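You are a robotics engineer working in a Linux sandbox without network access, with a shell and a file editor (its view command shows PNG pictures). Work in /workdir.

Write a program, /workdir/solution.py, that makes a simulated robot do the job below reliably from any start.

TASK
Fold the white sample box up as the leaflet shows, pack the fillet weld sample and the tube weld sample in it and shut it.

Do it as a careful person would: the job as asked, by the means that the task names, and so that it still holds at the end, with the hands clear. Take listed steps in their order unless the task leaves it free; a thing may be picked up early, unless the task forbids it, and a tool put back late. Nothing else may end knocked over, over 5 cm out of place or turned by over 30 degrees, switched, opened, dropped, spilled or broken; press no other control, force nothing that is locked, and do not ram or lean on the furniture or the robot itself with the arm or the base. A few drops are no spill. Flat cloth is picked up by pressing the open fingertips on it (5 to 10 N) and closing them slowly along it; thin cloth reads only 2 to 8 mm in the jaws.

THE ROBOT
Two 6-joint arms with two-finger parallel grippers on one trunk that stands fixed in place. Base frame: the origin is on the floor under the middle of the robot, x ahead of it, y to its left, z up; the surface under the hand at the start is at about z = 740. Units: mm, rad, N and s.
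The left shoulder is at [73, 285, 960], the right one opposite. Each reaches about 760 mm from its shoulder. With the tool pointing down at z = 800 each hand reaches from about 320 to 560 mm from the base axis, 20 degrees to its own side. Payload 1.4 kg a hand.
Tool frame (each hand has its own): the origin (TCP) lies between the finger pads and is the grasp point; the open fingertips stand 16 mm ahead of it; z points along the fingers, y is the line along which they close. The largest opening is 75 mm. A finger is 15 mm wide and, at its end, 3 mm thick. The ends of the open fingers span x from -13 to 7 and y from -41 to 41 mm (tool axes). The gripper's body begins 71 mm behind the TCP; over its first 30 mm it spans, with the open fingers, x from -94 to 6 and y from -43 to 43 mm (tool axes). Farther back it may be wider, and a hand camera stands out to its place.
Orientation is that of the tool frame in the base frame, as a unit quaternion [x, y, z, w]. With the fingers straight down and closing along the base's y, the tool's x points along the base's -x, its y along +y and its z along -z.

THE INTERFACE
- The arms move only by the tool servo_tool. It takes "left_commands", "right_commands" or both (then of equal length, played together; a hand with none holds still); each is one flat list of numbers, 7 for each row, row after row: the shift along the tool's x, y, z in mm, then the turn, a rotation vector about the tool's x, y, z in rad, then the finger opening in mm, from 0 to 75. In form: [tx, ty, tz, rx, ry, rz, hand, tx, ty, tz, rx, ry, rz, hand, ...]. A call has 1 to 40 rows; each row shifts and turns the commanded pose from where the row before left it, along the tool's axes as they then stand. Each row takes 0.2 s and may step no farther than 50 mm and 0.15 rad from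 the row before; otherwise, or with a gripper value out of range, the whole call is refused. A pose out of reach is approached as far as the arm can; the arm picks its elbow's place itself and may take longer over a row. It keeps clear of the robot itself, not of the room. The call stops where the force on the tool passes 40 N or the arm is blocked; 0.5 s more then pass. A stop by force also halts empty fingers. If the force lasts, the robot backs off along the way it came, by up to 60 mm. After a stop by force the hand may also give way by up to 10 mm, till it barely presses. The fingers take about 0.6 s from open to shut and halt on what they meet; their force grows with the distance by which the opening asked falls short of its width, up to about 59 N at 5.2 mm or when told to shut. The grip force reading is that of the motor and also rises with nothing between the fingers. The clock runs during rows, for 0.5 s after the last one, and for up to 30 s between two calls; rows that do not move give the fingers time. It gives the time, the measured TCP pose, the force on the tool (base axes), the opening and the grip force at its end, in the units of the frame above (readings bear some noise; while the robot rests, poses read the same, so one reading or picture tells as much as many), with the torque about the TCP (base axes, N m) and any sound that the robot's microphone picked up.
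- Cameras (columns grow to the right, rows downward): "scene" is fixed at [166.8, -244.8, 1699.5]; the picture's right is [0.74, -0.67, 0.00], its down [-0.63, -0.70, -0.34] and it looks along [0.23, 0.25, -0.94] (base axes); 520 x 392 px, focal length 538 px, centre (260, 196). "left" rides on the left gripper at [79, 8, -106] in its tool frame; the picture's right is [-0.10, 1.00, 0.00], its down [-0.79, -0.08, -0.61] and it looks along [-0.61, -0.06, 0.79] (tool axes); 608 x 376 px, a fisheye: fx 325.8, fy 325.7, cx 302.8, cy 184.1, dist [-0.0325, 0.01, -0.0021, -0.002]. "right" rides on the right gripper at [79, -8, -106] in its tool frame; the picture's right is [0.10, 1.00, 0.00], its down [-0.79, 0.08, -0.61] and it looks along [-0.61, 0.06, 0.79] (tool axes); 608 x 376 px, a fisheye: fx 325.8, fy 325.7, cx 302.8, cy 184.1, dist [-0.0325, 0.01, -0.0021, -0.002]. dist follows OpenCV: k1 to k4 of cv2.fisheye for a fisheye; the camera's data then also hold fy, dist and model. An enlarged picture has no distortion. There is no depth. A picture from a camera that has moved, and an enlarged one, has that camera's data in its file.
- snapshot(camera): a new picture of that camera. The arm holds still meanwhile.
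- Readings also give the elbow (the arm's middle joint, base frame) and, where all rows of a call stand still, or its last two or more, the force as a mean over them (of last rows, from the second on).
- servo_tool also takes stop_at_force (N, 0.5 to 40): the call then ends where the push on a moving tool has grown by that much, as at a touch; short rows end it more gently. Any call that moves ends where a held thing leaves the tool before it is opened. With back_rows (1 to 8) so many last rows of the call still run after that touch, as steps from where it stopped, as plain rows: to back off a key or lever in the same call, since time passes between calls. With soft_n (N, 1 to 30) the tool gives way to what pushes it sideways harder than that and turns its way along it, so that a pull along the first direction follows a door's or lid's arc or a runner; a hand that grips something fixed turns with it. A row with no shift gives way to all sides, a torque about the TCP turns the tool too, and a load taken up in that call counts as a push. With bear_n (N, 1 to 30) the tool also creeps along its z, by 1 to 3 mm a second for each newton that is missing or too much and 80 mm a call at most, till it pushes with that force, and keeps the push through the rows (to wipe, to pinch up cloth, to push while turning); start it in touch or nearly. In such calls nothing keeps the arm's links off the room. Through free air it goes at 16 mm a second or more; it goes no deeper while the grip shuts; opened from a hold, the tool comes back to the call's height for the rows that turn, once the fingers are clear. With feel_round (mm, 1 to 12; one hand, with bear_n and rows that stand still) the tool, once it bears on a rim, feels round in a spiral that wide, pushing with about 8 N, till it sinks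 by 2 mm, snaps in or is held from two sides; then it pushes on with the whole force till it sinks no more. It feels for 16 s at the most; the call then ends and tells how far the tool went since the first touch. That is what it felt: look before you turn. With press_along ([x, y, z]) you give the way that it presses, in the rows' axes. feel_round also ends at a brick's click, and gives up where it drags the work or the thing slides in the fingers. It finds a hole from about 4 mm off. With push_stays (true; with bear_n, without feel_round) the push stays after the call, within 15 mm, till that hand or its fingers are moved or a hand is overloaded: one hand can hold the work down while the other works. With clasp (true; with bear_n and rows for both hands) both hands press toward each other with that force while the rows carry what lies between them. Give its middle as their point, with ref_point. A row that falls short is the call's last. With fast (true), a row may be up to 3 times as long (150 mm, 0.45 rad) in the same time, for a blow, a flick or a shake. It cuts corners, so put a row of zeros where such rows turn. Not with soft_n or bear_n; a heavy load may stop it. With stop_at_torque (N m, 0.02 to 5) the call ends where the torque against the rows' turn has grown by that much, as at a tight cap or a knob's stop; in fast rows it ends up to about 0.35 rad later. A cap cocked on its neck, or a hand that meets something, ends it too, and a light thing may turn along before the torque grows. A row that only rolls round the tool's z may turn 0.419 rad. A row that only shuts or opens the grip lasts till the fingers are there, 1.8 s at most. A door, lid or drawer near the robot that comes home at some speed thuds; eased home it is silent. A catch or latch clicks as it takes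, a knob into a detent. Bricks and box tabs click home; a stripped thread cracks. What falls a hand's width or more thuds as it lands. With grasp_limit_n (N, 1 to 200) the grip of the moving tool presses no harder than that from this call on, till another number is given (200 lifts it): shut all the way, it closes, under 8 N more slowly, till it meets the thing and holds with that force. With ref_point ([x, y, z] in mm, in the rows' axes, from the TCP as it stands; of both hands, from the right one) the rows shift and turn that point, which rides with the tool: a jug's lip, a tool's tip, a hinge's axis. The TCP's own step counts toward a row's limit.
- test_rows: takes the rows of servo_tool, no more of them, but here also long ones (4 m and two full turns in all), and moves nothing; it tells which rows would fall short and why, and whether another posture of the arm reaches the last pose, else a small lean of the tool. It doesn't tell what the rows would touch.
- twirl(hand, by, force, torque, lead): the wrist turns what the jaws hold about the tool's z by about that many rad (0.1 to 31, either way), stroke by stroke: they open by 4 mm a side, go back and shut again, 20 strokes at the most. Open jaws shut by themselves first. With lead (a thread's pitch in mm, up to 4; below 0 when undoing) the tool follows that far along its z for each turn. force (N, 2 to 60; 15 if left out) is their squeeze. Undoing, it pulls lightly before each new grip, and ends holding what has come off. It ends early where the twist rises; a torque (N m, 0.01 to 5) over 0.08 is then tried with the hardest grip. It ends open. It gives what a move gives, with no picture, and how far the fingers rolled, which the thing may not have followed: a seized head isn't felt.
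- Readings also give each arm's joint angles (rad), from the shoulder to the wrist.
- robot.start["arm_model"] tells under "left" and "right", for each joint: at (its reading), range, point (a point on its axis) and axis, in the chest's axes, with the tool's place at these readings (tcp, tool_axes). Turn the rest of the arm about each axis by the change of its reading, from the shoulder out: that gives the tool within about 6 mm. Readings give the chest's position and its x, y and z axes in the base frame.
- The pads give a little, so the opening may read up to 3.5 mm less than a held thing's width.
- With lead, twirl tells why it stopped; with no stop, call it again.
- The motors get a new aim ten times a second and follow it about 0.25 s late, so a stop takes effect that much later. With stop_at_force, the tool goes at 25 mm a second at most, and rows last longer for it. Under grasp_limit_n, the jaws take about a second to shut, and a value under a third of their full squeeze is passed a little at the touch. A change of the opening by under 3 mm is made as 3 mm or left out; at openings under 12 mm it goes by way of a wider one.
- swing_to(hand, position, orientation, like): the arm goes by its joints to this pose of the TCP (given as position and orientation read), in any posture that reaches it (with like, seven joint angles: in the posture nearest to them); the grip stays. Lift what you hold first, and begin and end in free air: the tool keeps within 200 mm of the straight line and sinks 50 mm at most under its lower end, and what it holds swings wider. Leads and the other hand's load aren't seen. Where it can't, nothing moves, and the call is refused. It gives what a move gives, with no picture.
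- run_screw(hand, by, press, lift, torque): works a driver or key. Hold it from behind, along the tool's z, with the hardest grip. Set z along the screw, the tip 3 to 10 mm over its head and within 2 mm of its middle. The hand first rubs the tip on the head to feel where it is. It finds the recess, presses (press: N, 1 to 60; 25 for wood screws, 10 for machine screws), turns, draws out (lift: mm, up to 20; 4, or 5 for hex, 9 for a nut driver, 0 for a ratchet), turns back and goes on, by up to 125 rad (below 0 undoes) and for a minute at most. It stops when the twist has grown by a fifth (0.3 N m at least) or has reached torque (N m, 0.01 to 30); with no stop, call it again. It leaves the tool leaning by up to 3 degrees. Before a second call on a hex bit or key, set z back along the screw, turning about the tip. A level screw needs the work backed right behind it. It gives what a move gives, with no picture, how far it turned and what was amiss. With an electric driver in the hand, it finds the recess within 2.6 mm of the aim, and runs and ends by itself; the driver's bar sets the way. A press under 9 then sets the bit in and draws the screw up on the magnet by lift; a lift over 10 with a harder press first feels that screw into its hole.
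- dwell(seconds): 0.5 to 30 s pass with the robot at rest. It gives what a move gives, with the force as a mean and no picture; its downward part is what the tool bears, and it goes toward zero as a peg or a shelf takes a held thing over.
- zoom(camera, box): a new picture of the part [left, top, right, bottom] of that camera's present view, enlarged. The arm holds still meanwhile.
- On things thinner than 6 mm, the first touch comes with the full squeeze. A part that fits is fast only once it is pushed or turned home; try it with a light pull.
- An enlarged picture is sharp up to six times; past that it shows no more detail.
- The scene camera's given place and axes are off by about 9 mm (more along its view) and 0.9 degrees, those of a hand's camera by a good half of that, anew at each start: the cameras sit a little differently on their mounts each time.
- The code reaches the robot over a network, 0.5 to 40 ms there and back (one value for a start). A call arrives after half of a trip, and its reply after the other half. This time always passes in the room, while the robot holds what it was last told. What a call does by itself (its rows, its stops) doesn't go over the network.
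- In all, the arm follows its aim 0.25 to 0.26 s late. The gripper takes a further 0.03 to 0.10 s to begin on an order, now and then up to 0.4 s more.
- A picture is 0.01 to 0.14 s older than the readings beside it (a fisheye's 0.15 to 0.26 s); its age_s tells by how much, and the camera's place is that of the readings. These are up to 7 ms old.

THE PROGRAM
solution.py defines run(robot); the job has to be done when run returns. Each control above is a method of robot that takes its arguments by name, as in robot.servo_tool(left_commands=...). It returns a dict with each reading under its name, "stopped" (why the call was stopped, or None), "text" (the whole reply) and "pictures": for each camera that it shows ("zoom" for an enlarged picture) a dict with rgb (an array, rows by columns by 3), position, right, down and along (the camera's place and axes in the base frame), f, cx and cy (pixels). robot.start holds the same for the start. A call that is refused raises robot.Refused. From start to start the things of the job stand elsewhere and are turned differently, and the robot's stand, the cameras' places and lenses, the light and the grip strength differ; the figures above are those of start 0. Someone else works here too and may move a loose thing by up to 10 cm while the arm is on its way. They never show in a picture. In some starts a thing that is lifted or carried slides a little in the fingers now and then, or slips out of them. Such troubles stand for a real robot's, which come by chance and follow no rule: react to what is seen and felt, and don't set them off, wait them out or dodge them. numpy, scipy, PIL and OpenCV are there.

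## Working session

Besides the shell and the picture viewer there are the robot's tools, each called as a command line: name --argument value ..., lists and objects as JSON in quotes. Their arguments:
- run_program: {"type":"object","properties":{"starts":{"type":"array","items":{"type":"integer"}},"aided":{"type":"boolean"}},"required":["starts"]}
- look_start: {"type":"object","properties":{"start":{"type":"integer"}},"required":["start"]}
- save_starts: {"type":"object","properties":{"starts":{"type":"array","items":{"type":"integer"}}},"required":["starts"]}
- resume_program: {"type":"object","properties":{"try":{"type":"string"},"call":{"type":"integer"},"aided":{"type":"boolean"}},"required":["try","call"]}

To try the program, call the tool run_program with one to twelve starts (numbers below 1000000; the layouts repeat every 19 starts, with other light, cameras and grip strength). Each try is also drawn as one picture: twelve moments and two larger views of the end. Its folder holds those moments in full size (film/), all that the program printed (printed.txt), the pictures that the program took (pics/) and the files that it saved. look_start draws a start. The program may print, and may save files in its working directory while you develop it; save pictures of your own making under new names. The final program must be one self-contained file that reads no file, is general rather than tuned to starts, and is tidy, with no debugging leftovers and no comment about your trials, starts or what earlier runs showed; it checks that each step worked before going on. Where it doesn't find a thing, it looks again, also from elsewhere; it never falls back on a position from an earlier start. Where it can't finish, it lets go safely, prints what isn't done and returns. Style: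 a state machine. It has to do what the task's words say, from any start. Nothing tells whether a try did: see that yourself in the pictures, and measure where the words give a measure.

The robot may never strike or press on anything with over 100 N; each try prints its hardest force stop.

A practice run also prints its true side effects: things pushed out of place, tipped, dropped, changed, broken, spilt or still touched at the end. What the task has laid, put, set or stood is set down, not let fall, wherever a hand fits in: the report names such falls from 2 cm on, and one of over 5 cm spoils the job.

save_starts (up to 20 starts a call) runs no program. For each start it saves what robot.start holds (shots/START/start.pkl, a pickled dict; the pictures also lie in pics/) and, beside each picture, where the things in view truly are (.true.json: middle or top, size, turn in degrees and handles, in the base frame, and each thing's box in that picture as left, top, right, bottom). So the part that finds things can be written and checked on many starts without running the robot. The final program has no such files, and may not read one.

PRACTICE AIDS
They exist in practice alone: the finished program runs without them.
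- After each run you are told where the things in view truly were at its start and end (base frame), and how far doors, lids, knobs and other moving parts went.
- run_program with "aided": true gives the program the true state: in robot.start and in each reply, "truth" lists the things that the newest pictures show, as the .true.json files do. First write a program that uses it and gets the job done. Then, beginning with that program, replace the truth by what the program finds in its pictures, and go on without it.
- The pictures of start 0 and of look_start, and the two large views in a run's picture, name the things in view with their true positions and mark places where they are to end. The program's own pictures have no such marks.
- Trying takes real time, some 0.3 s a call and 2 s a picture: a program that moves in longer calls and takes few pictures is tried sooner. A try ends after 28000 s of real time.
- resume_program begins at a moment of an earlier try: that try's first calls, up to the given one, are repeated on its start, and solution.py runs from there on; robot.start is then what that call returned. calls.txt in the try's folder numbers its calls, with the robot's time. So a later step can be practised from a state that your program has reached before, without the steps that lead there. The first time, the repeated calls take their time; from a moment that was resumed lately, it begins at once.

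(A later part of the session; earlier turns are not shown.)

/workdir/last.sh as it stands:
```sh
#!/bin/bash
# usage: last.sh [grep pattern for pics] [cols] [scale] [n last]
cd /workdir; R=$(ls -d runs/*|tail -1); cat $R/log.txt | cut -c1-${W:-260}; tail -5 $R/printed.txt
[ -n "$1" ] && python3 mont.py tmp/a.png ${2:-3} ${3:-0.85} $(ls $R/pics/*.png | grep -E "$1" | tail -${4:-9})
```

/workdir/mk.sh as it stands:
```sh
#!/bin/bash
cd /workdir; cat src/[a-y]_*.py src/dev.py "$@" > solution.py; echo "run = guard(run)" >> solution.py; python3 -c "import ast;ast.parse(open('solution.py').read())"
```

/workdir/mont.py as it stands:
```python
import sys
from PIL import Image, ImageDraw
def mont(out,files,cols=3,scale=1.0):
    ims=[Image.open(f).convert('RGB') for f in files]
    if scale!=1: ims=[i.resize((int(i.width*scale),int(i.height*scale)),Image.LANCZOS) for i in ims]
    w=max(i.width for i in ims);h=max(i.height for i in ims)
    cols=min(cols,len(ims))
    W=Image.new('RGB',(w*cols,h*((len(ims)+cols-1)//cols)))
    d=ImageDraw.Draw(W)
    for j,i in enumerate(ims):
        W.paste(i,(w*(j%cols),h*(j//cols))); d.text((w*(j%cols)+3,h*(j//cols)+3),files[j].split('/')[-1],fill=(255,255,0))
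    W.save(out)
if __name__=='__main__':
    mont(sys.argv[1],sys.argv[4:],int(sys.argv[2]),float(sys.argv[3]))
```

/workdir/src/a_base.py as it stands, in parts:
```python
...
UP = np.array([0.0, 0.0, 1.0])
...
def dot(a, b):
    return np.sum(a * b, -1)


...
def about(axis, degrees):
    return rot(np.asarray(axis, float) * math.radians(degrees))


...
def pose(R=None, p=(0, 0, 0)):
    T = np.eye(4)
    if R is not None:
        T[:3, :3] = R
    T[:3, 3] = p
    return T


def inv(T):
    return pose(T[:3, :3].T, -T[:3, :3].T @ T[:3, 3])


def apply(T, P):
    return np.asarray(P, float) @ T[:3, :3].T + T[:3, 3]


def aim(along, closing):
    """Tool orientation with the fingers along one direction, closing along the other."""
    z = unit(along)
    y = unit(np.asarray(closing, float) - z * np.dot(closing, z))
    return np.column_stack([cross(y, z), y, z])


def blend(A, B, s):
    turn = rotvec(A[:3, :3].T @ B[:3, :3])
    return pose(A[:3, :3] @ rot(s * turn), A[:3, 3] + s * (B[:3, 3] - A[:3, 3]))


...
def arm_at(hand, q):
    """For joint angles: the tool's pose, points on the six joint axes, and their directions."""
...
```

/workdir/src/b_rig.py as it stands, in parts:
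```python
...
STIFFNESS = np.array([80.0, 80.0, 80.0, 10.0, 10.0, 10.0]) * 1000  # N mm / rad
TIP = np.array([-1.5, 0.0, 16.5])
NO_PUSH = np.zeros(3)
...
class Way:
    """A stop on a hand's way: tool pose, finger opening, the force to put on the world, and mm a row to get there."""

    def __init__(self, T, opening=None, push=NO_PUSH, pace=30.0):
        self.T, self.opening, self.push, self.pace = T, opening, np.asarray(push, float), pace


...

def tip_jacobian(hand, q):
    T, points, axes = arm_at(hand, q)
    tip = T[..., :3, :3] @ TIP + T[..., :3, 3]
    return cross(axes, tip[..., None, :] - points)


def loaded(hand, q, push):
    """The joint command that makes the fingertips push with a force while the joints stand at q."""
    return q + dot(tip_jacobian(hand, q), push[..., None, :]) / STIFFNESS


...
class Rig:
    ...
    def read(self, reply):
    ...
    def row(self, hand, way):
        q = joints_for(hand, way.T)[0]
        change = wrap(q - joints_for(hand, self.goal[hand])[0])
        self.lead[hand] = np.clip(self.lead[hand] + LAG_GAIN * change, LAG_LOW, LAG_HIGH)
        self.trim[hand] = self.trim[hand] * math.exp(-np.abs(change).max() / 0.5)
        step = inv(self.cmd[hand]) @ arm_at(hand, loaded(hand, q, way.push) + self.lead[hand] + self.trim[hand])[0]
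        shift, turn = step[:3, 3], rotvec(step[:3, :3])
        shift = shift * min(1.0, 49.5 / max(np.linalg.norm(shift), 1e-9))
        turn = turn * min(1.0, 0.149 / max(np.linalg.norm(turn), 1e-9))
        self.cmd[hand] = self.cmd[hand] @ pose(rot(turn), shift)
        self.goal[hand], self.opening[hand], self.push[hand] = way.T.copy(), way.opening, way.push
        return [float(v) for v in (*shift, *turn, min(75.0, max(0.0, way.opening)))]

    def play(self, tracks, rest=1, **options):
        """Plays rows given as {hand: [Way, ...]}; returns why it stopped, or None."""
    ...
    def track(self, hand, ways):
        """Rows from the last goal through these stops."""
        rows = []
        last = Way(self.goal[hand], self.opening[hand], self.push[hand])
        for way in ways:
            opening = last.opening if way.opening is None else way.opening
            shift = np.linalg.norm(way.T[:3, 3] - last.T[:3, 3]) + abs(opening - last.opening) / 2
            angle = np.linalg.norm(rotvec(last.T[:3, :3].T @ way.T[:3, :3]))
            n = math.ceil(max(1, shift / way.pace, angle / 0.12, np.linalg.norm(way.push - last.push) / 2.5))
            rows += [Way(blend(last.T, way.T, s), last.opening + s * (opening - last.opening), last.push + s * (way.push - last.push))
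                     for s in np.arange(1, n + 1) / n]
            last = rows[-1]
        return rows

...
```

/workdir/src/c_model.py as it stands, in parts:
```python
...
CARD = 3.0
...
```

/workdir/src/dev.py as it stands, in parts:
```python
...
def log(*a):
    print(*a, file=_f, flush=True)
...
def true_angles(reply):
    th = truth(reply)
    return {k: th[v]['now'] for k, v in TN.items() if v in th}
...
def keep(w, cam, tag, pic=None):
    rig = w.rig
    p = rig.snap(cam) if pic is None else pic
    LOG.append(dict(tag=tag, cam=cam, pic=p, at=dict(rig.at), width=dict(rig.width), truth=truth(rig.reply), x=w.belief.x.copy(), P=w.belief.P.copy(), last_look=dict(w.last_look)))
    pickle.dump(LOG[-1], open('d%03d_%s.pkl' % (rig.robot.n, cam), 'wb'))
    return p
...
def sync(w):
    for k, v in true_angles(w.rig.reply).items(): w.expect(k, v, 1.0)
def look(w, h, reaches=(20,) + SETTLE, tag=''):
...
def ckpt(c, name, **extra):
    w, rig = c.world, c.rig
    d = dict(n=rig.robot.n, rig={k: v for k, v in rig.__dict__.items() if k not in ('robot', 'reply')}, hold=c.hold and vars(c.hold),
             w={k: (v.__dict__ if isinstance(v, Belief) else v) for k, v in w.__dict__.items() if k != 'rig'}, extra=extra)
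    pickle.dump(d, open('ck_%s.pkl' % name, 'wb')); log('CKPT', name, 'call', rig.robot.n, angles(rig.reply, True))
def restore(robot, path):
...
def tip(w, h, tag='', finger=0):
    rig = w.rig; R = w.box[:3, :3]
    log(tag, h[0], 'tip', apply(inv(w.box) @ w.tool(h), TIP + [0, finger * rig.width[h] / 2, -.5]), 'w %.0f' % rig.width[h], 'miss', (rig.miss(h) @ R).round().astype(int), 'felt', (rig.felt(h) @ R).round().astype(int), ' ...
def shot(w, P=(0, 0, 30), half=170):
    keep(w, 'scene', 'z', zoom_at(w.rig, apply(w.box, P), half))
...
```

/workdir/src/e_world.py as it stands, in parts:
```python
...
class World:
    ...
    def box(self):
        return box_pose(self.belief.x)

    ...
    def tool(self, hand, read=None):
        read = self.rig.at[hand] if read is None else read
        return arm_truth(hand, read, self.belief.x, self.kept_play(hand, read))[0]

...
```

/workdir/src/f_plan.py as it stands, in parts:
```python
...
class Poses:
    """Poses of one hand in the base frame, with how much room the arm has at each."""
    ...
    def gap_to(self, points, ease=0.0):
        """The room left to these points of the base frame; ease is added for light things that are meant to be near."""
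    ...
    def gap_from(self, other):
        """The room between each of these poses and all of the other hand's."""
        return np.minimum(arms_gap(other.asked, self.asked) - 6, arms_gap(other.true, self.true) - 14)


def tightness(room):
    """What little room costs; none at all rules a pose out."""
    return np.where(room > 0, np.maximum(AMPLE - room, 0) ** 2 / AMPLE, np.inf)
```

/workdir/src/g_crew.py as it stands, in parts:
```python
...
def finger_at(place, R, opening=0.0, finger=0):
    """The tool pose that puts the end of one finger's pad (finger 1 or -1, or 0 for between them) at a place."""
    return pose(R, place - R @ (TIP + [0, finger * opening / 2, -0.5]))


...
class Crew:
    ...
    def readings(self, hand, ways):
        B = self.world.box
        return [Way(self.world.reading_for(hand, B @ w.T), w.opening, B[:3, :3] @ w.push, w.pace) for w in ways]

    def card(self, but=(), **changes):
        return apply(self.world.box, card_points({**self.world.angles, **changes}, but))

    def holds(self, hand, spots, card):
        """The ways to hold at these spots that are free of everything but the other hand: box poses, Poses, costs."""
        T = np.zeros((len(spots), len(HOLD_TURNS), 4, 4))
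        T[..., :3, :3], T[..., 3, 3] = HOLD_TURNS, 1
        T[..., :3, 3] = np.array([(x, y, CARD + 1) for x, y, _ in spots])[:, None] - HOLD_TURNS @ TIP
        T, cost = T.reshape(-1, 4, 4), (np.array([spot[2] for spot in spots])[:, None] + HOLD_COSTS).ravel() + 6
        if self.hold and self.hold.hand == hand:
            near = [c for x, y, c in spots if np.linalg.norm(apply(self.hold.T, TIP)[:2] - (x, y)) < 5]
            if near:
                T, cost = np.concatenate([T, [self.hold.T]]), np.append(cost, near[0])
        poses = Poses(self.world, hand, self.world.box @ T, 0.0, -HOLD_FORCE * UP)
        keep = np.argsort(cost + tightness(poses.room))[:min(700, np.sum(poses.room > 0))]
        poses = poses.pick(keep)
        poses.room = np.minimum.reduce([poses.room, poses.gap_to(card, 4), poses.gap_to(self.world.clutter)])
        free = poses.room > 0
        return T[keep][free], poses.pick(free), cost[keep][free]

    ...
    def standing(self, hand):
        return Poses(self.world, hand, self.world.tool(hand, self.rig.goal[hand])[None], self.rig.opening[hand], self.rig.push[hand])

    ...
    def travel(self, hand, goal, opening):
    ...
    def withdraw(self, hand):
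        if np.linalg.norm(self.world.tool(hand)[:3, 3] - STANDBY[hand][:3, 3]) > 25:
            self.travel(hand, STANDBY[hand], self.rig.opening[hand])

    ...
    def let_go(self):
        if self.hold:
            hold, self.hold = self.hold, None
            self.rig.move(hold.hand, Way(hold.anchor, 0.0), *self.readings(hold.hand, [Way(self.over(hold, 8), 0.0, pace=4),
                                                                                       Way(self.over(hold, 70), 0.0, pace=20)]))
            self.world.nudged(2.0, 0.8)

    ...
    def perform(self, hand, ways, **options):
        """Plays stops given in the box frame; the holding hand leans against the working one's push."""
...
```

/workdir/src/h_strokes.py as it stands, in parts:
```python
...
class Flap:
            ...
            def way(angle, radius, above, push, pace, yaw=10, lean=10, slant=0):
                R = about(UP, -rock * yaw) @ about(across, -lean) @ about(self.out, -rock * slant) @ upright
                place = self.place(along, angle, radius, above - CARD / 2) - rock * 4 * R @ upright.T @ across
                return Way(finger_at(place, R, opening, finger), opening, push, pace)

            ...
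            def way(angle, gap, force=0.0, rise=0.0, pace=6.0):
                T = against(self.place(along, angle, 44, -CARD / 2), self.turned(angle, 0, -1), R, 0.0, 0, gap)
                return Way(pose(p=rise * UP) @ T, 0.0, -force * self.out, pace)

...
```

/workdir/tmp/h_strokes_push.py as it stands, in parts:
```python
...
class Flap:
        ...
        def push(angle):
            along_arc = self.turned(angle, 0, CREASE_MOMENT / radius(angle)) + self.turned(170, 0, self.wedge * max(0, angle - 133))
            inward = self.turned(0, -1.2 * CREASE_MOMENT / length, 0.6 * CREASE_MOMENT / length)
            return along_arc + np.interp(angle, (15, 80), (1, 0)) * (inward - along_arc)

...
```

```bash
cd /workdir && python3 - <<'E'
s=open('src/g_crew.py').read()
s=s.replace("""    def holds(self, hand, spots, card):""","""    def holds(self, hand, spots, card, height=CARD + 1):""")
s=s.replace("""np.array([(x, y, CARD + 1) for x, y, _ in spots])""","""np.array([(x, y, height) for x, y, _ in spots])""")
open('src/g_crew.py','w').write(s)
E
cat > exp9.py <<'E'


def run(robot):
    c, w, rig = restore(robot, '044/deep'); sync(w)
    T = pickle.load(open('/workdir/runs/044_start1/ck_deep.pkl', 'rb'))['extra']['T']
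    T = pose(p=(0, 0, 12)) @ T
    c.perform('right', [Way(T, 18)], rest=3); tip(w, 'right', 'open')
    c.let_go()
    T = pose(p=(-52, 0, 0)) @ T
    c.perform('right', [Way(T, 18, (-3, 0, 0), 6), Way(T, 18)], rest=3); tip(w, 'right', 'along')
    c.perform('right', [Way(T, 14)], rest=3); tip(w, 'right', 'close')
    Ts, held, cost = c.holds('left', [(x, -78, abs(x) / 20) for x in (20, 35, 50, 60)], np.zeros((0, 3)), 64)
    along = np.abs(Ts[:, 1, 0])
    total = cost + tightness(np.minimum(held.room, held.gap_from(c.standing('right')))) + 3 * (1 - along)
    H = Ts[total.argmin()]; log(total.min(), apply(H, TIP), H[:3, 2], H[:3, 0])
    c.travel('left', w.box @ pose(p=40 * UP) @ H, 0.0); w.look('left')
    c.perform('left', [Way(pose(p=8 * UP) @ H, 0.0), Way(H, 0.0, -2 * UP, 4)]); tip(w, 'left', 'touch')
    ckpt(c, 'top', H=H, T=T)
    for f in (8, 14, 20, 26, 32):
        c.perform('left', [Way(H, 0.0, -f * UP)], rest=2); tip(w, 'left', 'press %d' % f)
    shot(w, (0, -70, 30), 110)
    c.perform('right', [Way(T, 0)], rest=3); tip(w, 'right', 'squeeze')
    c.perform('right', [Way(T, 16)], rest=3); tip(w, 'right', 'open')
    c.perform('left', [Way(H, 0.0), Way(pose(p=40 * UP) @ H, 0.0)]); tip(w, 'left', 'off')
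    c.perform('right', [Way(T, 36)], rest=3); tip(w, 'right', 'open')
    ckpt(c, 'end', H=H, T=T)
E
./mk.sh exp9.py
```

```text
(no output)
```

resume_program --try "044_start1" --call 269 --aided true

```text
start 1: the program ran to its end; ended at 694 s after 7 calls; force stops 0; side effects: sample box front is still touched; sample box inner is still touched; sample box right dust is still touched; picture: runs/045_start1/film.png
truly, at the start (base frame, mm): white sample box middle [375.0, 14.0, 741.0], turned 35.0 degrees; fillet weld sample middle [452.0, -250.0, 749.0], turned 143.0 degrees; white sample box inside top [374.0, 16.0, 743.0], turned 35.0 degrees; tube weld sample middle [317.0, -239.0, 751.0], turned -115.0 degrees; white sample box left back ear middle [227.0, 41.0, 741.0], turned to 0.0 degrees (shut 90.0, open 0.0); white sample box back wall middle [311.0, 105.0, 741.0], turned to -0.0 degrees (shut 90.0, open 0.0); white sample box left side middle [289.0, -47.0, 741.0], turned to -0.0 degrees (shut 90.0, open 0.0); white sample box left lid wing middle [171.0, 139.0, 741.0], turned to 0.0 degrees (shut 90.0, open 0.0); white sample box lid middle [249.0, 191.0, 741.0], turned to 0.0 degrees (shut 90.0, open 0.0); white sample box right back ear middle [398.0, 163.0, 741.0], turned to 0.0 degrees (shut 90.0, open 0.0); white sample box left front ear middle [351.0, -134.0, 741.0], turned to -0.0 degrees (shut 90.0, open 0.0); white sample box right side middle [461.0, 76.0, 741.0], turned to -0.0 degrees (shut 90.0, open 0.0); white sample box front wall middle [439.0, -76.0, 741.0], turned to -0.0 degrees (shut 90.0, open 0.0); white sample box right lid wing middle [324.0, 248.0, 741.0], turned to 0.0 degrees (shut 90.0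, open 0.0); white sample box wall top middle [458.0, -102.0, 741.0], turned to -0.0 degrees (shut 90.0, open 0.0); white sample box inner wall middle [476.0, -128.0, 741.0], turned to -0.0 degrees (shut 90.0, open 0.0)
truly, at the end (base frame, mm): white sample box middle [300.0, -262.0, 913.0], turned -3.0 degrees; fillet weld sample middle [458.0, -185.0, 749.0], turned 144.0 degrees; white sample box inside top [300.0, -260.0, 914.0], turned -3.0 degrees; white sample box front wall middle [294.0, -338.0, 954.0], turned to 90.4 degrees (shut 90.0, open 0.0); white sample box inner wall middle [294.0, -330.0, 957.0], turned to 120.1 degrees (shut 90.0, open 0.0); white sample box wall top middle [293.0, -330.0, 984.0], turned to 56.3 degrees (shut 90.0, open 0.0); white sample box right lid wing middle [409.0, -60.0, 852.0], turned to -0.1 degrees (shut 90.0, open 0.0); white sample box left front ear middle [246.0, -332.0, 952.0], turned to 89.9 degrees (shut 90.0, open 0.0); white sample box right front ear middle [342.0, -338.0, 956.0], turned to 89.9 degrees (shut 90.0, open 0.0); white sample box left side middle [222.0, -253.0, 938.0], turned to 87.8 degrees (shut 90.0, open 0.0); white sample box lid middle [314.0, -58.0, 849.0], turned to -7.1 degrees (shut 90.0, open 0.0); white sample box right side middle [376.0, -262.0, 945.0], turned to 87.8 degrees (shut 90.0, open 0.0); white sample box lid flap middle [321.0, 32.0, 805.0], turned to 0.0 degrees (shut 90.0, open 0.0); white sample box right back ear middle [364.0, -161.0, 930.0], turned to 38.8 degrees (shut 90.0, open 0.0); white sample box left back ear middle [255.0, -172.0, 928.0], turned to 77.7 degrees (shut 90.0, open 0.0); white sample box back wall middle [307.0, -154.0, 892.0], turned to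 -10.2 degrees (shut 90.0, open 0.0)
truly, parts that move: white sample box left back ear turns from 90 (shut) to 0 (open) degrees: 0 at the start, 0 to 77.8 on the way, 77.7 at the end; white sample box back wall turns from 90 (shut) to 0 (open) degrees: -0 at the start, -11.3 to 0.1 on the way, -10.2 at the end; white sample box left side turns from 90 (shut) to 0 (open) degrees: -0 at the start, -0 to 87.8 on the way, 87.8 at the end; white sample box left lid wing turns from 90 (shut) to 0 (open) degrees: 0 at the start, -0.9 to 0 on the way, -0.9 at the end; white sample box lid turns from 90 (shut) to 0 (open) degrees: 0 at the start, -7.7 to 0.1 on the way, -7.1 at the end; white sample box right back ear turns from 90 (shut) to 0 (open) degrees: 0 at the start, 0 to 77.7 on the way, 38.8 at the end; white sample box left front ear turns from 90 (shut) to 0 (open) degrees: -0 at the start, -0 to 89.9 on the way, 89.9 at the end; white sample box right side turns from 90 (shut) to 0 (open) degrees: -0 at the start, -0 to 87.8 on the way, 87.8 at the end
```

```bash
cd /workdir && W=190 ./last.sh "zoom" 1 1 1 | grep -v "  look"
```

```text
open r tip [ -4.7 -75.5  12.6] w 18 miss [ 4 -2  8] felt [0 0 4] | S+=88 S-=88 be+=78 be-=78 fe+=90 fe-=90 F=90 T=49 I=120 box=330,-8,741,36,0
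along r tip [-57.9 -80.3  18.7] w 18 miss [6 3 2] felt [0 0 1] | box=291,-43,746,36,2
close r tip [-57.4 -80.8  18.7] w 12 miss [5 3 2] felt [0 0 2] | T=55 B=-3 L=-1 box=290,-41,752,36,4
16.96326511732217 [ 60. -78.  64.] [-0.5 -0.3 -0.8] [-0.9  0.1  0.5]
  RESEED, share 0.03
line 1534, in run
    try: f(robot)
         ~^^^^^^^
  File "solution.py", line 1566, in run
    c.perform('left', [Way(pose(p=8 * UP) @ H, 0.0), Way(H, 0.0, -2 * UP, 4)]); tip(w, 'left', 'touch')
    ~~~~~~~~~^^^^^^^^^^^^^^^^^^^^^^^^^^^^^^^^^^^^^^^^^^^^^^^^^^^^^^^^^^^^^^^^^
  File "solution.py", line 1215, in perform
    stop = self.rig.play(tracks, **options)
  File "solution.py", line 218, in play
    raise Trouble(f'the {h} hand cannot reach')
<run_path>.Trouble: the left hand cannot reach
```

```bash
cd /workdir && python3 - <<'E'
s=open('exp9.py').read()
s=s.replace("    c.let_go()\n","")
s=s.replace("tip(w, 'right', 'close')\n","tip(w, 'right', 'close')\n    c.let_go(); c.withdraw = lambda h: None\n")
open('exp9.py','w').write(s)
E
./mk.sh exp9.py
```

```text
(no output)
```

resume_program --try "044_start1" --call 269 --aided true

```text
start 1: the program ran to its end; ended at 686 s after 4 calls; force stops 0; side effects: sample box front is still touched; sample box inner is still touched; picture: runs/046_start1/film.png
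truly, at the start (base frame, mm): white sample box middle [375.0, 14.0, 741.0], turned 35.0 degrees; fillet weld sample middle [452.0, -250.0, 749.0], turned 143.0 degrees; white sample box inside top [374.0, 16.0, 743.0], turned 35.0 degrees; tube weld sample middle [317.0, -239.0, 751.0], turned -115.0 degrees; white sample box left back ear middle [227.0, 41.0, 741.0], turned to 0.0 degrees (shut 90.0, open 0.0); white sample box back wall middle [311.0, 105.0, 741.0], turned to -0.0 degrees (shut 90.0, open 0.0); white sample box left side middle [289.0, -47.0, 741.0], turned to -0.0 degrees (shut 90.0, open 0.0); white sample box left lid wing middle [171.0, 139.0, 741.0], turned to 0.0 degrees (shut 90.0, open 0.0); white sample box lid middle [249.0, 191.0, 741.0], turned to 0.0 degrees (shut 90.0, open 0.0); white sample box right back ear middle [398.0, 163.0, 741.0], turned to 0.0 degrees (shut 90.0, open 0.0); white sample box left front ear middle [351.0, -134.0, 741.0], turned to -0.0 degrees (shut 90.0, open 0.0); white sample box right side middle [461.0, 76.0, 741.0], turned to -0.0 degrees (shut 90.0, open 0.0); white sample box front wall middle [439.0, -76.0, 741.0], turned to -0.0 degrees (shut 90.0, open 0.0); white sample box right lid wing middle [324.0, 248.0, 741.0], turned to 0.0 degrees (shut 90.0, open 0.0); white sample box wall top middle [458.0, -102.0, 741.0], turned to -0.0 degrees (shut 90.0, open 0.0); white sample box inner wall middle [476.0, -128.0, 741.0], turned to -0.0 degrees (shut 90.0, open 0.0)
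truly, at the end (base frame, mm): white sample box middle [331.0, -9.0, 743.0], turned 36.0 degrees; fillet weld sample middle [458.0, -185.0, 749.0], turned 144.0 degrees; white sample box inside top [330.0, -8.0, 745.0], turned 36.0 degrees; tube weld sample middle [317.0, -239.0, 751.0], turned -115.0 degrees; white sample box left front ear middle [339.0, -102.0, 772.0], turned to 89.9 degrees (shut 90.0, open 0.0); white sample box inner wall middle [375.0, -69.0, 775.0], turned to 120.9 degrees (shut 90.0, open 0.0); white sample box front wall middle [380.0, -76.0, 771.0], turned to 90.3 degrees (shut 90.0, open 0.0); white sample box wall top middle [378.0, -74.0, 802.0], turned to 53.1 degrees (shut 90.0, open 0.0); white sample box left side middle [269.0, -56.0, 772.0], turned to 87.9 degrees (shut 90.0, open 0.0); white sample box right back ear middle [321.0, 87.0, 775.0], turned to 77.7 degrees (shut 90.0, open 0.0); white sample box right side middle [394.0, 36.0, 772.0], turned to 87.9 degrees (shut 90.0, open 0.0); white sample box left back ear middle [242.0, 29.0, 775.0], turned to 77.8 degrees (shut 90.0, open 0.0); white sample box right front ear middle [417.0, -45.0, 772.0], turned to 89.9 degrees (shut 90.0, open 0.0); white sample box back wall middle [266.0, 80.0, 745.0], turned to -1.6 degrees (shut 90.0, open 0.0); white sample box lid middle [204.0, 165.0, 743.0], turned to -0.5 degrees (shut 90.0, open 0.0); white sample box right lid wing middle [278.0, 224.0, 743.0], turned to 0.1 degrees (shut 90.0, open 0.0)
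truly, parts that move: white sample box left back ear turns from 90 (shut) to 0 (open) degrees: 0 at the start, 0 to 77.8 on the way, 77.8 at the end; white sample box back wall turns from 90 (shut) to 0 (open) degrees: -0 at the start, -1.6 to -0 on the way, -1.6 at the end; white sample box left side turns from 90 (shut) to 0 (open) degrees: -0 at the start, -0 to 87.9 on the way, 87.9 at the end; white sample box left lid wing turns from 90 (shut) to 0 (open) degrees: 0 at the start, 0 to 0 on the way, 0 at the end; white sample box lid turns from 90 (shut) to 0 (open) degrees: 0 at the start, -0.5 to 0 on the way, -0.5 at the end; white sample box right back ear turns from 90 (shut) to 0 (open) degrees: 0 at the start, 0 to 77.7 on the way, 77.7 at the end; white sample box left front ear turns from 90 (shut) to 0 (open) degrees: -0 at the start, -0 to 89.9 on the way, 89.9 at the end; white sample box right side turns from 90 (shut) to 0 (open) degrees: -0 at the start, -0 to 87.9 on the way, 87.9 at the end
```

```bash
cd /workdir && W=190 ./last.sh "zoom" 1 1 1 | grep -v "  look"
```

```text
open r tip [ -4.9 -75.4  13.7] w 18 miss [ 5 -2  7] felt [0 0 4] | S+=88 S-=88 be+=78 be-=78 fe+=90 fe-=90 F=90 T=49 I=120 box=330,-8,741,36,0
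along r tip [-54.6 -75.9  22.4] w 18 miss [ 3 -1 -2] felt [ 0  0 -1] | T=46
close r tip [-54.7 -77.   22.1] w 14 miss [ 3  0 -2] felt [0 0 0] | T=51 I=122
16.96326511732217 [ 60. -78.  64.] [-0.5 -0.3 -0.8] [-0.9  0.1  0.5]
Traceback (most recent call last):
  File "solution.py", line 1534, in run
    try: f(robot)
         ~^^^^^^^
  File "solution.py", line 1565, in run
    c.travel('left', w.box @ pose(p=40 * UP) @ H, 0.0); w.look('left')
    ~~~~~~~~^^^^^^^^^^^^^^^^^^^^^^^^^^^^^^^^^^^^^^^^^^
  File "solution.py", line 1158, in travel
    raise Trouble(f'no free way for the {hand} hand')
<run_path>.Trouble: no free way for the left hand
```

```bash
cd /workdir && python3 - <<'E'
s=open('exp9.py').read()
s=s.replace("    c.travel('left', w.box @ pose(p=40 * UP) @ H, 0.0); w.look('left')\n","""    G = w.box @ pose(p=(30, 20, 40)) @ H
    P = Poses(w, 'left', np.array([w.tool('left'), G]), 0.0, NO_PUSH); log(P.room, P.gap_to(c.card()), P.gap_from(c.standing('right')), np.degrees(P.q))
    rig.play({'left': [Way(T_, 0.0) for T_ in arm_at('left', np.linspace(P.q[0], P.q[1], 30))[0]]}); w.look('left')
""")
open('exp9.py','w').write(s)
E
./mk.sh exp9.py
```

```text
(no output)
```

resume_program --try "044_start1" --call 269 --aided true

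```text
start 1: the program ran to its end; ended at 693 s after 9 calls; force stops 0; side effects: sample box front is still touched; sample box inner is still touched; picture: runs/047_start1/film.png
truly, at the start (base frame, mm): white sample box middle [375.0, 14.0, 741.0], turned 35.0 degrees; fillet weld sample middle [452.0, -250.0, 749.0], turned 143.0 degrees; white sample box inside top [374.0, 16.0, 743.0], turned 35.0 degrees; tube weld sample middle [317.0, -239.0, 751.0], turned -115.0 degrees; white sample box left back ear middle [227.0, 41.0, 741.0], turned to 0.0 degrees (shut 90.0, open 0.0); white sample box back wall middle [311.0, 105.0, 741.0], turned to -0.0 degrees (shut 90.0, open 0.0); white sample box left side middle [289.0, -47.0, 741.0], turned to -0.0 degrees (shut 90.0, open 0.0); white sample box left lid wing middle [171.0, 139.0, 741.0], turned to 0.0 degrees (shut 90.0, open 0.0); white sample box lid middle [249.0, 191.0, 741.0], turned to 0.0 degrees (shut 90.0, open 0.0); white sample box right back ear middle [398.0, 163.0, 741.0], turned to 0.0 degrees (shut 90.0, open 0.0); white sample box left front ear middle [351.0, -134.0, 741.0], turned to -0.0 degrees (shut 90.0, open 0.0); white sample box right side middle [461.0, 76.0, 741.0], turned to -0.0 degrees (shut 90.0, open 0.0); white sample box front wall middle [439.0, -76.0, 741.0], turned to -0.0 degrees (shut 90.0, open 0.0); white sample box right lid wing middle [324.0, 248.0, 741.0], turned to 0.0 degrees (shut 90.0, open 0.0); white sample box wall top middle [458.0, -102.0, 741.0], turned to -0.0 degrees (shut 90.0, open 0.0); white sample box inner wall middle [476.0, -128.0, 741.0], turned to -0.0 degrees (shut 90.0, open 0.0)
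truly, at the end (base frame, mm): white sample box middle [332.0, -9.0, 745.0], turned 36.0 degrees; fillet weld sample middle [458.0, -185.0, 749.0], turned 144.0 degrees; white sample box inside top [331.0, -8.0, 746.0], turned 36.0 degrees; tube weld sample middle [317.0, -239.0, 751.0], turned -115.0 degrees; white sample box left front ear middle [340.0, -102.0, 772.0], turned to 89.9 degrees (shut 90.0, open 0.0); white sample box inner wall middle [376.0, -70.0, 775.0], turned to 120.5 degrees (shut 90.0, open 0.0); white sample box front wall middle [380.0, -76.0, 771.0], turned to 90.4 degrees (shut 90.0, open 0.0); white sample box wall top middle [379.0, -75.0, 802.0], turned to 54.3 degrees (shut 90.0, open 0.0); white sample box right side middle [395.0, 35.0, 774.0], turned to 87.9 degrees (shut 90.0, open 0.0); white sample box left side middle [270.0, -56.0, 774.0], turned to 87.9 degrees (shut 90.0, open 0.0); white sample box right front ear middle [417.0, -45.0, 772.0], turned to 89.9 degrees (shut 90.0, open 0.0); white sample box right back ear middle [322.0, 87.0, 778.0], turned to 77.7 degrees (shut 90.0, open 0.0); white sample box left back ear middle [243.0, 29.0, 778.0], turned to 77.8 degrees (shut 90.0, open 0.0); white sample box back wall middle [267.0, 80.0, 748.0], turned to -2.0 degrees (shut 90.0, open 0.0); white sample box lid middle [205.0, 165.0, 747.0], turned to -0.6 degrees (shut 90.0, open 0.0); white sample box right lid wing middle [279.0, 224.0, 747.0], turned to 0.1 degrees (shut 90.0, open 0.0)
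truly, parts that move: white sample box left back ear turns from 90 (shut) to 0 (open) degrees: 0 at the start, 0 to 77.8 on the way, 77.8 at the end; white sample box back wall turns from 90 (shut) to 0 (open) degrees: -0 at the start, -2 to -0 on the way, -2 at the end; white sample box left side turns from 90 (shut) to 0 (open) degrees: -0 at the start, -0 to 87.9 on the way, 87.9 at the end; white sample box left lid wing turns from 90 (shut) to 0 (open) degrees: 0 at the start, 0 to 0 on the way, 0 at the end; white sample box lid turns from 90 (shut) to 0 (open) degrees: 0 at the start, -0.6 to 0 on the way, -0.6 at the end; white sample box right back ear turns from 90 (shut) to 0 (open) degrees: 0 at the start, 0 to 77.7 on the way, 77.7 at the end; white sample box left front ear turns from 90 (shut) to 0 (open) degrees: -0 at the start, -0 to 89.9 on the way, 89.9 at the end; white sample box right side turns from 90 (shut) to 0 (open) degrees: -0 at the start, -0 to 87.9 on the way, 87.9 at the end
```

```bash
cd /workdir && W=190 ./last.sh "zoom" 1 1 1 | grep -v "  look"
```

```text
open r tip [ -4.7 -75.5  12.6] w 18 miss [ 4 -2  8] felt [0 0 4] | S+=88 S-=88 be+=78 be-=78 fe+=90 fe-=90 F=90 T=49 I=120 box=330,-8,741,36,0
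along r tip [-54.9 -75.9  22.5] w 18 miss [ 3 -1 -2] felt [ 0 -1 -2] | T=46
close r tip [-54.7 -77.1  22. ] w 14 miss [ 3  0 -2] felt [ 0  0 -1] | T=51 I=122
16.96326511732217 [ 60. -78.  64.] [-0.5 -0.3 -0.8] [-0.9  0.1  0.5]
[91.  43.4] [37.9 36.9] [35.6 18.6] [[ 46.6  16.1 126.1   9.1  72.3 -59.4]
 [ 24.2  54.8  62.2  61.2  59.1  63.4]]
   !! call 274 servo_tool None :: left hand out of reach, approached as far as the arm can: row 18 (row 18: the arm would meet the other arm; short by 4.0 mm and 0.087 rad)
  RESEED, share 0.49
   !! call 276 servo_tool None :: left hand out of reach, approached as far as the arm can: row 1 (row 1: the arm would meet the other arm; short by 7.0 mm and 0.105 rad)
   !! call 277 servo_tool None :: left hand out of reach, approached as far as the arm can: row 1 (row 1: the arm would meet the other arm; short by 11.0 mm and 0.105 rad)
   !! call 278 servo_tool None :: left hand out of reach, approached as far as the arm can: row 1 (row 1: the arm would meet the other arm; short by 10.0 mm and 0.105 rad)
nt call last):
  File "solution.py", line 1534, in run
    try: f(robot)
         ~^^^^^^^
  File "solution.py", line 1568, in run
    c.perform('left', [Way(pose(p=8 * UP) @ H, 0.0), Way(H, 0.0, -2 * UP, 4)]); tip(w, 'left', 'touch')
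    ~~~~~~~~~^^^^^^^^^^^^^^^^^^^^^^^^^^^^^^^^^^^^^^^^^^^^^^^^^^^^^^^^^^^^^^^^^
  File "solution.py", line 1222, in perform
    raise Trouble(f'the {hand} hand was stopped at its work: {stop}')
<run_path>.Trouble: the left hand was stopped at its work: out of reach
```

```bash
cd /workdir
cat > exp9.py <<'E'


def run(robot):
    c, w, rig = restore(robot, '044/deep'); sync(w)
    T = pickle.load(open('/workdir/runs/044_start1/ck_deep.pkl', 'rb'))['extra']['T']
    T = pose(p=(0, 0, 12)) @ T
    c.perform('right', [Way(T, 18)], rest=3); tip(w, 'right', 'open')
    def at(x, z, a): return finger_at(np.array([x, -77.5, z]), about(Y, a) @ aim(-UP, Y))
    c.perform('right', [Way(at(-48, 24, 0), 18, (-3, 0, 0), 6), Way(at(-48, 24, 0), 18)], rest=3); tip(w, 'right', 'along')
    c.let_go(); c.withdraw('left')
    c.perform('right', [Way(at(-48, 26, 22), 18, pace=5), Way(at(-48, 26, 22), 14, pace=5)], rest=3); tip(w, 'right', 'slant')
    ckpt(c, 'slant')
    for z, f in ((22, 4), (18, 8), (15, 14), (15, 20), (15, 28)):
        c.perform('right', [Way(at(-48, z, 22), 14, -f * UP, 4)], rest=2); tip(w, 'right', 'press %d' % f); log('    z', (inv(w.box) @ w.tool('right'))[:3, 2] * 57.3)
    shot(w, (0, -70, 30), 110); keep(w, 'right', '')
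    c.perform('right', [Way(at(-48, 15, 22), 14)], rest=2); tip(w, 'right', 'off')
    c.perform('right', [Way(at(-48, 20, 22), 36)], rest=3); tip(w, 'right', 'open')
    ckpt(c, 'end')
E
./mk.sh exp9.py
```

```text
(no output)
```

resume_program --try "044_start1" --call 269 --aided true

```text
start 1: the program ran to its end; ended at 704 s after 14 calls; force stops 0; side effects: sample box front is still touched; sample box inner is still touched; sample box roll is still touched; picture: runs/048_start1/film.png
truly, at the start (base frame, mm): white sample box middle [375.0, 14.0, 741.0], turned 35.0 degrees; fillet weld sample middle [452.0, -250.0, 749.0], turned 143.0 degrees; white sample box inside top [374.0, 16.0, 743.0], turned 35.0 degrees; tube weld sample middle [317.0, -239.0, 751.0], turned -115.0 degrees; white sample box left back ear middle [227.0, 41.0, 741.0], turned to 0.0 degrees (shut 90.0, open 0.0); white sample box back wall middle [311.0, 105.0, 741.0], turned to -0.0 degrees (shut 90.0, open 0.0); white sample box left side middle [289.0, -47.0, 741.0], turned to -0.0 degrees (shut 90.0, open 0.0); white sample box left lid wing middle [171.0, 139.0, 741.0], turned to 0.0 degrees (shut 90.0, open 0.0); white sample box lid middle [249.0, 191.0, 741.0], turned to 0.0 degrees (shut 90.0, open 0.0); white sample box right back ear middle [398.0, 163.0, 741.0], turned to 0.0 degrees (shut 90.0, open 0.0); white sample box left front ear middle [351.0, -134.0, 741.0], turned to -0.0 degrees (shut 90.0, open 0.0); white sample box right side middle [461.0, 76.0, 741.0], turned to -0.0 degrees (shut 90.0, open 0.0); white sample box front wall middle [439.0, -76.0, 741.0], turned to -0.0 degrees (shut 90.0, open 0.0); white sample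 box right lid wing middle [324.0, 248.0, 741.0], turned to 0.0 degrees (shut 90.0, open 0.0); white sample box wall top middle [458.0, -102.0, 741.0], turned to -0.0 degrees (shut 90.0, open 0.0); white sample box inner wall middle [476.0, -128.0, 741.0], turned to -0.0 degrees (shut 90.0, open 0.0)
truly, at the end (base frame, mm): white sample box middle [344.0, -8.0, 741.0], turned 37.0 degrees; fillet weld sample middle [458.0, -185.0, 749.0], turned 144.0 degrees; white sample box inside top [343.0, -7.0, 743.0], turned 37.0 degrees; tube weld sample middle [317.0, -239.0, 751.0], turned -115.0 degrees; white sample box left front ear middle [354.0, -100.0, 772.0], turned to 89.4 degrees (shut 90.0, open 0.0); white sample box inner wall middle [383.0, -58.0, 780.0], turned to 96.8 degrees (shut 90.0, open 0.0); white sample box front wall middle [395.0, -74.0, 771.0], turned to 87.9 degrees (shut 90.0, open 0.0); white sample box wall top middle [394.0, -73.0, 802.0], turned to 52.6 degrees (shut 90.0, open 0.0); white sample box left side middle [283.0, -56.0, 771.0], turned to 87.9 degrees (shut 90.0, open 0.0); white sample box right side middle [406.0, 39.0, 771.0], turned to 88.3 degrees (shut 90.0, open 0.0); white sample box left back ear middle [254.0, 29.0, 772.0], turned to 77.6 degrees (shut 90.0, open 0.0); white sample box right back ear middle [332.0, 88.0, 771.0], turned to 77.6 degrees (shut 90.0, open 0.0); white sample box back wall middle [277.0, 80.0, 742.0], turned to 0.0 degrees (shut 90.0, open 0.0); white sample box right lid wing middle [286.0, 223.0, 742.0], turned to 0.3 degrees (shut 90.0, open 0.0); white sample box lid flap middle [151.0, 243.0, 742.0], turned to 0.0 degrees (shut 90.0, open 0.0); white sample box lid middle [213.0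, 163.0, 741.0], turned to -0.0 degrees (shut 90.0, open 0.0)
truly, parts that move: white sample box left back ear turns from 90 (shut) to 0 (open) degrees: 0 at the start, 0 to 77.8 on the way, 77.6 at the end; white sample box back wall turns from 90 (shut) to 0 (open) degrees: -0 at the start, -0 to -0 on the way, 0 at the end; white sample box left side turns from 90 (shut) to 0 (open) degrees: -0 at the start, -0 to 88.3 on the way, 87.9 at the end; white sample box left lid wing turns from 90 (shut) to 0 (open) degrees: 0 at the start, 0 to 0 on the way, 0 at the end; white sample box lid turns from 90 (shut) to 0 (open) degrees: 0 at the start, 0 to 0 on the way, -0 at the end; white sample box right back ear turns from 90 (shut) to 0 (open) degrees: 0 at the start, 0 to 77.7 on the way, 77.6 at the end; white sample box left front ear turns from 90 (shut) to 0 (open) degrees: -0 at the start, -0 to 89.9 on the way, 89.4 at the end; white sample box right side turns from 90 (shut) to 0 (open) degrees: -0 at the start, -0 to 88.3 on the way, 88.3 at the end
```

```bash
cd /workdir && W=190 ./last.sh "zoom|right" 2 1 2 | grep -v "  look"
```

```text
open r tip [ -4.7 -75.5  12.6] w 18 miss [ 4 -2  8] felt [0 0 4] | S+=88 S-=88 be+=78 be-=78 fe+=90 fe-=90 F=90 T=49 I=120 box=330,-8,741,36,0
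along r tip [-51.2 -75.   25.1] w 18 miss [ 3 -2 -1] felt [ 0 -1  0] | T=46
slant r tip [-47.9 -77.7  27.2] w 13 miss [ 0  0 -1] felt [0 0 0] | T=52 I=121 box=333,-6,742,37,0
CKPT slant call 274 S+=88 S-=88 be+=78 be-=78 fe+=90 fe-=90 F=90 T=52 I=121
press 4 r tip [-47.  -77.3  25.4] w 13 miss [-1  0 -3] felt [ 0  0 -5] | T=53 box=334,-6,742,37,0
    z [-21.1  -0.  -53.3]
press 8 r tip [-46.  -77.2  24.2] w 13 miss [-2  0 -6] felt [ -1   0 -10] | I=120
    z [-20.9  -0.  -53.4]
press 14 r tip [-26.6 -76.3  13.1] w 13 miss [-20  -1   2] felt [ -2   0 -14] | T=63 I=112 box=347,3,742,36,0
    z [-16.3  -0.  -54.9]
press 20 r tip [-11.4 -75.8   4.6] w 13 miss [-34  -2  10] felt [ -2   0 -18] | T=70 I=107 box=356,11,742,36,0
    z [-12.8   0.1 -55.9]
press 28 r tip [ -7.3 -75.9   1.8] w 13 miss [-38  -2  13] felt [ -1   0 -24] | box=358,12,742,36,0
    z [-11.7   0.3 -56.1]
off r tip [-28.2 -77.4  14.7] w 13 miss [-18   0   0] felt [-3  0  0] | T=69 I=108 box=348,5,742,36,0
open r tip [-43.2 -76.4  24.4] w 36 miss [-4 -1 -4] felt [-1  0 -1] | F=88 T=53 I=97 box=344,-8,741,37,0
CKPT end call 283 S+=88 S-=88 be+=78 be-=78 fe-=89 F=88 T=53 I=97
```

View /workdir/tmp/a.png

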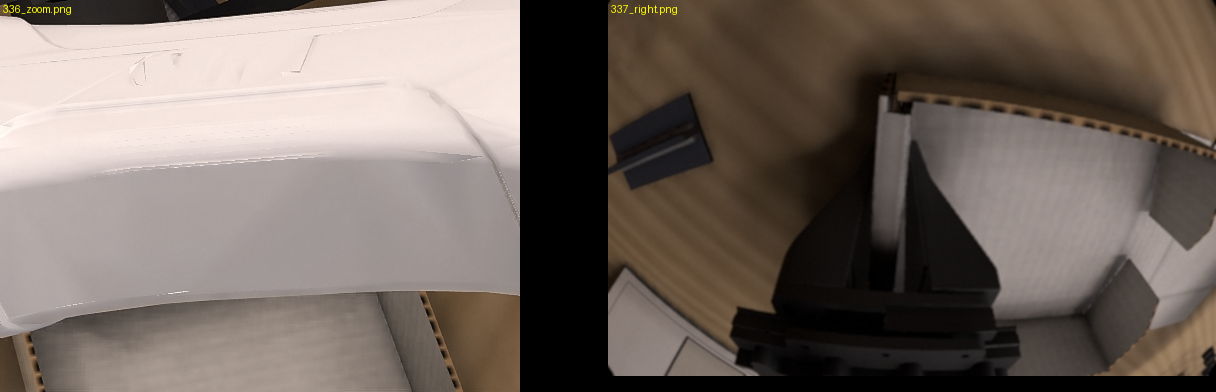

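```bash
cd /workdir && python3 - <<'E'
s=open('src/b_rig.py').read()
s=s.replace('''    """A stop on a hand's way: tool pose, finger opening, the force to put on the world, and mm a row to get there."""

    def __init__(self, T, opening=None, push=NO_PUSH, pace=30.0):
        self.T, self.opening, self.push, self.pace = T, opening, np.asarray(push, float), pace
''','''    """A stop on a hand's way: tool pose, finger opening, the force to put on the world, mm a row to get there,
    and the point of the tool that pushes."""

    def __init__(self, T, opening=None, push=NO_PUSH, pace=30.0, point=TIP):
        self.T, self.opening, self.push, self.pace, self.point = T, opening, np.asarray(push, float), pace, point
''')
s=s.replace('''def tip_jacobian(hand, q):
    T, points, axes = arm_at(hand, q)
    tip = T[..., :3, :3] @ TIP + T[..., :3, 3]''','''def tip_jacobian(hand, q, point=TIP):
    T, points, axes = arm_at(hand, q)
    tip = T[..., :3, :3] @ point + T[..., :3, 3]''')
s=s.replace('''def loaded(hand, q, push):
    """The joint command that makes the fingertips push with a force while the joints stand at q."""
    return q + dot(tip_jacobian(hand, q), push[..., None, :]) / STIFFNESS''','''def loaded(hand, q, push, point=TIP):
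    """The joint command that makes a point of the tool push with a force while the joints stand at q."""
    return q + dot(tip_jacobian(hand, q, point), push[..., None, :]) / STIFFNESS''')
s=s.replace("loaded(hand, q, way.push) + self.lead","loaded(hand, q, way.push, way.point) + self.lead")
s=s.replace('''            rows += [Way(blend(last.T, way.T, s), last.opening + s * (opening - last.opening), last.push + s * (way.push - last.push))
                     for s in np.arange(1, n + 1) / n]''','''            rows += [Way(blend(last.T, way.T, s), last.opening + s * (opening - last.opening), last.push + s * (way.push - last.push),
                         point=way.point) for s in np.arange(1, n + 1) / n]''')
open('src/b_rig.py','w').write(s)
s=open('src/g_crew.py').read()
s=s.replace("B[:3, :3] @ w.push, w.pace) for w in ways]","B[:3, :3] @ w.push, w.pace, w.point) for w in ways]")
open('src/g_crew.py','w').write(s)
E
cat > exp9.py <<'E'


def run(robot):
    c, w, rig = restore(robot, '048/slant'); sync(w)
    PALM = np.array([-98.0, 0, -63])
    def at(x, z, a): return finger_at(np.array([x, -77.5, z]), about(Y, a) @ aim(-UP, Y))
    for z, f in ((24, 4), (23, 8), (22, 12), (21, 16), (21, 20), (21, 25), (21, 30), (21, 35)):
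        c.perform('right', [Way(at(-48, z, 22), 14, -f * UP, 4, PALM)], rest=2); tip(w, 'right', 'press %d' % f); log('    z', (inv(w.box) @ w.tool('right'))[:3, 2] * 57.3, rig.force['right'])
    c.perform('right', [Way(at(-48, 21, 22), 0, -f * UP, 4, PALM)], rest=2); tip(w, 'right', 'squeeze')
    c.perform('right', [Way(at(-48, 21, 22), 14, point=PALM)], rest=2); tip(w, 'right', 'off')
    c.perform('right', [Way(at(-48, 30, 22), 36)], rest=3); tip(w, 'right', 'open')
    ckpt(c, 'end')
E
./mk.sh exp9.py
```

```text
(no output)
```

resume_program --try "048_start1" --call 274 --aided true

```text
start 1: the program ran to its end; ended at 702 s after 8 calls; force stops 0; side effects: sample box front is still touched; sample box inner is still touched; sample box roll is still touched; picture: runs/049_start1/film.png
truly, at the start (base frame, mm): white sample box middle [375.0, 14.0, 741.0], turned 35.0 degrees; fillet weld sample middle [452.0, -250.0, 749.0], turned 143.0 degrees; white sample box inside top [374.0, 16.0, 743.0], turned 35.0 degrees; tube weld sample middle [317.0, -239.0, 751.0], turned -115.0 degrees; white sample box left back ear middle [227.0, 41.0, 741.0], turned to 0.0 degrees (shut 90.0, open 0.0); white sample box back wall middle [311.0, 105.0, 741.0], turned to -0.0 degrees (shut 90.0, open 0.0); white sample box left side middle [289.0, -47.0, 741.0], turned to -0.0 degrees (shut 90.0, open 0.0); white sample box left lid wing middle [171.0, 139.0, 741.0], turned to 0.0 degrees (shut 90.0, open 0.0); white sample box lid middle [249.0, 191.0, 741.0], turned to 0.0 degrees (shut 90.0, open 0.0); white sample box right back ear middle [398.0, 163.0, 741.0], turned to 0.0 degrees (shut 90.0, open 0.0); white sample box left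 front ear middle [351.0, -134.0, 741.0], turned to -0.0 degrees (shut 90.0, open 0.0); white sample box right side middle [461.0, 76.0, 741.0], turned to -0.0 degrees (shut 90.0, open 0.0); white sample box front wall middle [439.0, -76.0, 741.0], turned to -0.0 degrees (shut 90.0, open 0.0); white sample box right lid wing middle [324.0, 248.0, 741.0], turned to 0.0 degrees (shut 90.0, open 0.0); white sample box wall top middle [458.0, -102.0, 741.0], turned to -0.0 degrees (shut 90.0, open 0.0); white sample box inner wall middle [476.0, -128.0, 741.0], turned to -0.0 degrees (shut 90.0, open 0.0)
truly, at the end (base frame, mm): white sample box middle [333.0, -6.0, 742.0], turned 36.0 degrees; fillet weld sample middle [458.0, -185.0, 749.0], turned 144.0 degrees; white sample box inside top [332.0, -5.0, 743.0], turned 36.0 degrees; tube weld sample middle [317.0, -239.0, 751.0], turned -115.0 degrees; white sample box left front ear middle [341.0, -98.0, 772.0], turned to 89.6 degrees (shut 90.0, open 0.0); white sample box inner wall middle [377.0, -65.0, 774.0], turned to 105.2 degrees (shut 90.0, open 0.0); white sample box front wall middle [382.0, -72.0, 771.0], turned to 89.6 degrees (shut 90.0, open 0.0); white sample box wall top middle [380.0, -69.0, 801.0], turned to 69.9 degrees (shut 90.0, open 0.0); white sample box left side middle [271.0, -52.0, 771.0], turned to 88.3 degrees (shut 90.0, open 0.0); white sample box right side middle [396.0, 40.0, 771.0], turned to 88.3 degrees (shut 90.0, open 0.0); white sample box left back ear middle [244.0, 33.0, 772.0], turned to 77.7 degrees (shut 90.0, open 0.0); white sample box right back ear middle [323.0, 91.0, 771.0], turned to 77.7 degrees (shut 90.0, open 0.0); white sample box back wall middle [268.0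, 83.0, 742.0], turned to 0.0 degrees (shut 90.0, open 0.0); white sample box right lid wing middle [279.0, 227.0, 742.0], turned to 0.1 degrees (shut 90.0, open 0.0); white sample box lid flap middle [145.0, 249.0, 742.0], turned to 0.0 degrees (shut 90.0, open 0.0); white sample box lid middle [205.0, 168.0, 742.0], turned to -0.0 degrees (shut 90.0, open 0.0)
truly, parts that move: white sample box left back ear turns from 90 (shut) to 0 (open) degrees: 0 at the start, 0 to 77.8 on the way, 77.7 at the end; white sample box back wall turns from 90 (shut) to 0 (open) degrees: -0 at the start, -0.1 to -0 on the way, 0 at the end; white sample box left side turns from 90 (shut) to 0 (open) degrees: -0 at the start, -0 to 88.3 on the way, 88.3 at the end; white sample box left lid wing turns from 90 (shut) to 0 (open) degrees: 0 at the start, 0 to 0 on the way, 0 at the end; white sample box lid turns from 90 (shut) to 0 (open) degrees: 0 at the start, 0 to 0 on the way, -0 at the end; white sample box right back ear turns from 90 (shut) to 0 (open) degrees: 0 at the start, 0 to 77.7 on the way, 77.7 at the end; white sample box left front ear turns from 90 (shut) to 0 (open) degrees: -0 at the start, -0 to 89.9 on the way, 89.6 at the end; white sample box right side turns from 90 (shut) to 0 (open) degrees: -0 at the start, -0 to 88.3 on the way, 88.3 at the end
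```

```bash
cd /workdir && W=190 ./last.sh | grep -v "  look"
```

```text
press 4 r tip [-48.6 -77.5  26. ] w 13 miss [ 1  0 -2] felt [-2  0 -3] | S+=88 S-=88 be+=78 be-=78 fe-=90 F=90 T=52 I=121 box=333,-6,742,37,0
    z [-21.3   0.  -53.2] [-1.2 -1.1  5.1]
press 8 r tip [-48.8 -77.3  25.6] w 13 miss [ 1  0 -3] felt [-4  0 -7] | 
    z [-21.4  -0.1 -53.1] [-2.7 -2.1 10. ]
press 12 r tip [-48.8 -76.9  25.3] w 13 miss [ 1 -1 -3] felt [ -6   0 -12] | T=56 I=118 box=333,-6,742,36,0
    z [-21.7  -0.1 -53. ] [-3.  -1.9 13.8]
press 16 r tip [-49.2 -77.3  24.1] w 13 miss [ 1  0 -3] felt [ -8   0 -15] | T=63 I=112
    z [-21.5  -0.1 -53.1] [ 1.6  2.1 18.1]
press 20 r tip [-50.  -77.1  22.6] w 13 miss [ 2  0 -2] felt [-10  -1 -18] | T=70 I=105
    z [-21.6  -0.1 -53.1] [-0.8 -1.3 22.2]
press 25 r tip [-51.  -77.2  21.4] w 13 miss [3 0 0] felt [-12  -1 -22] | box=334,-6,742,36,0
    z [-21.8  -0.  -53. ] [-1.1 -1.9 27. ]
press 30 r tip [-52.8 -77.5  17.8] w 13 miss [5 0 3] felt [-14  -1 -25] | 
    z [-22.4   0.1 -52.8] [ 1.   1.2 30.8]
   !! call 282 servo_tool stopped in row 4 (right hand): the arm was blocked (hand on something outside); the commanded pose is now the measured one :: stopped in row 4 (right hand): the arm
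LM)], rest=2); tip(w, 'right', 'press %d' % f); log('    z', (inv(w.box) @ w.tool('right'))[:3, 2] * 57.3, rig.force['right'])
    ~~~~~~~~~^^^^^^^^^^^^^^^^^^^^^^^^^^^^^^^^^^^^^^^^^^^^^^^^^^^^^^^^^^^^^^
  File "solution.py", line 1223, in perform
    raise Trouble(f'the {hand} hand was stopped at its work: {stop}')
<run_path>.Trouble: the right hand was stopped at its work: stopped in row 4 (right hand): the arm was blocked (hand on something outside); the commanded pose is now the measured one
```

```bash
cd /workdir && cat > exp9.py <<'E'


def run(robot):
    c, w, rig = restore(robot, '048/slant'); sync(w)
    PALM = np.array([-98.0, 0, -63])
    def at(x, z, a): return finger_at(np.array([x, -77.5, z]), about(Y, a) @ aim(-UP, Y))
    for z, f, op in ((23, 10, 14), (21, 19, 14), (21, 19, 9), (21, 19, 0), (21, 25, 0), (21, 25, 13), (21, 25, 0), (21, 0, 13)):
        c.perform('right', [Way(at(-48, z, 22), op, -f * UP, 4, PALM)], rest=3); tip(w, 'right', 'press %d op %d sq %.0f' % (f, op, rig.squeeze['right'])); A = true_angles(rig.reply); log('      ', A['front'], A['top'], A['inner'])
    c.perform('right', [Way(at(-48, 30, 22), 36)], rest=3); tip(w, 'right', 'open')
    ckpt(c, 'end')
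E
./mk.sh exp9.py
```

```text
(no output)
```

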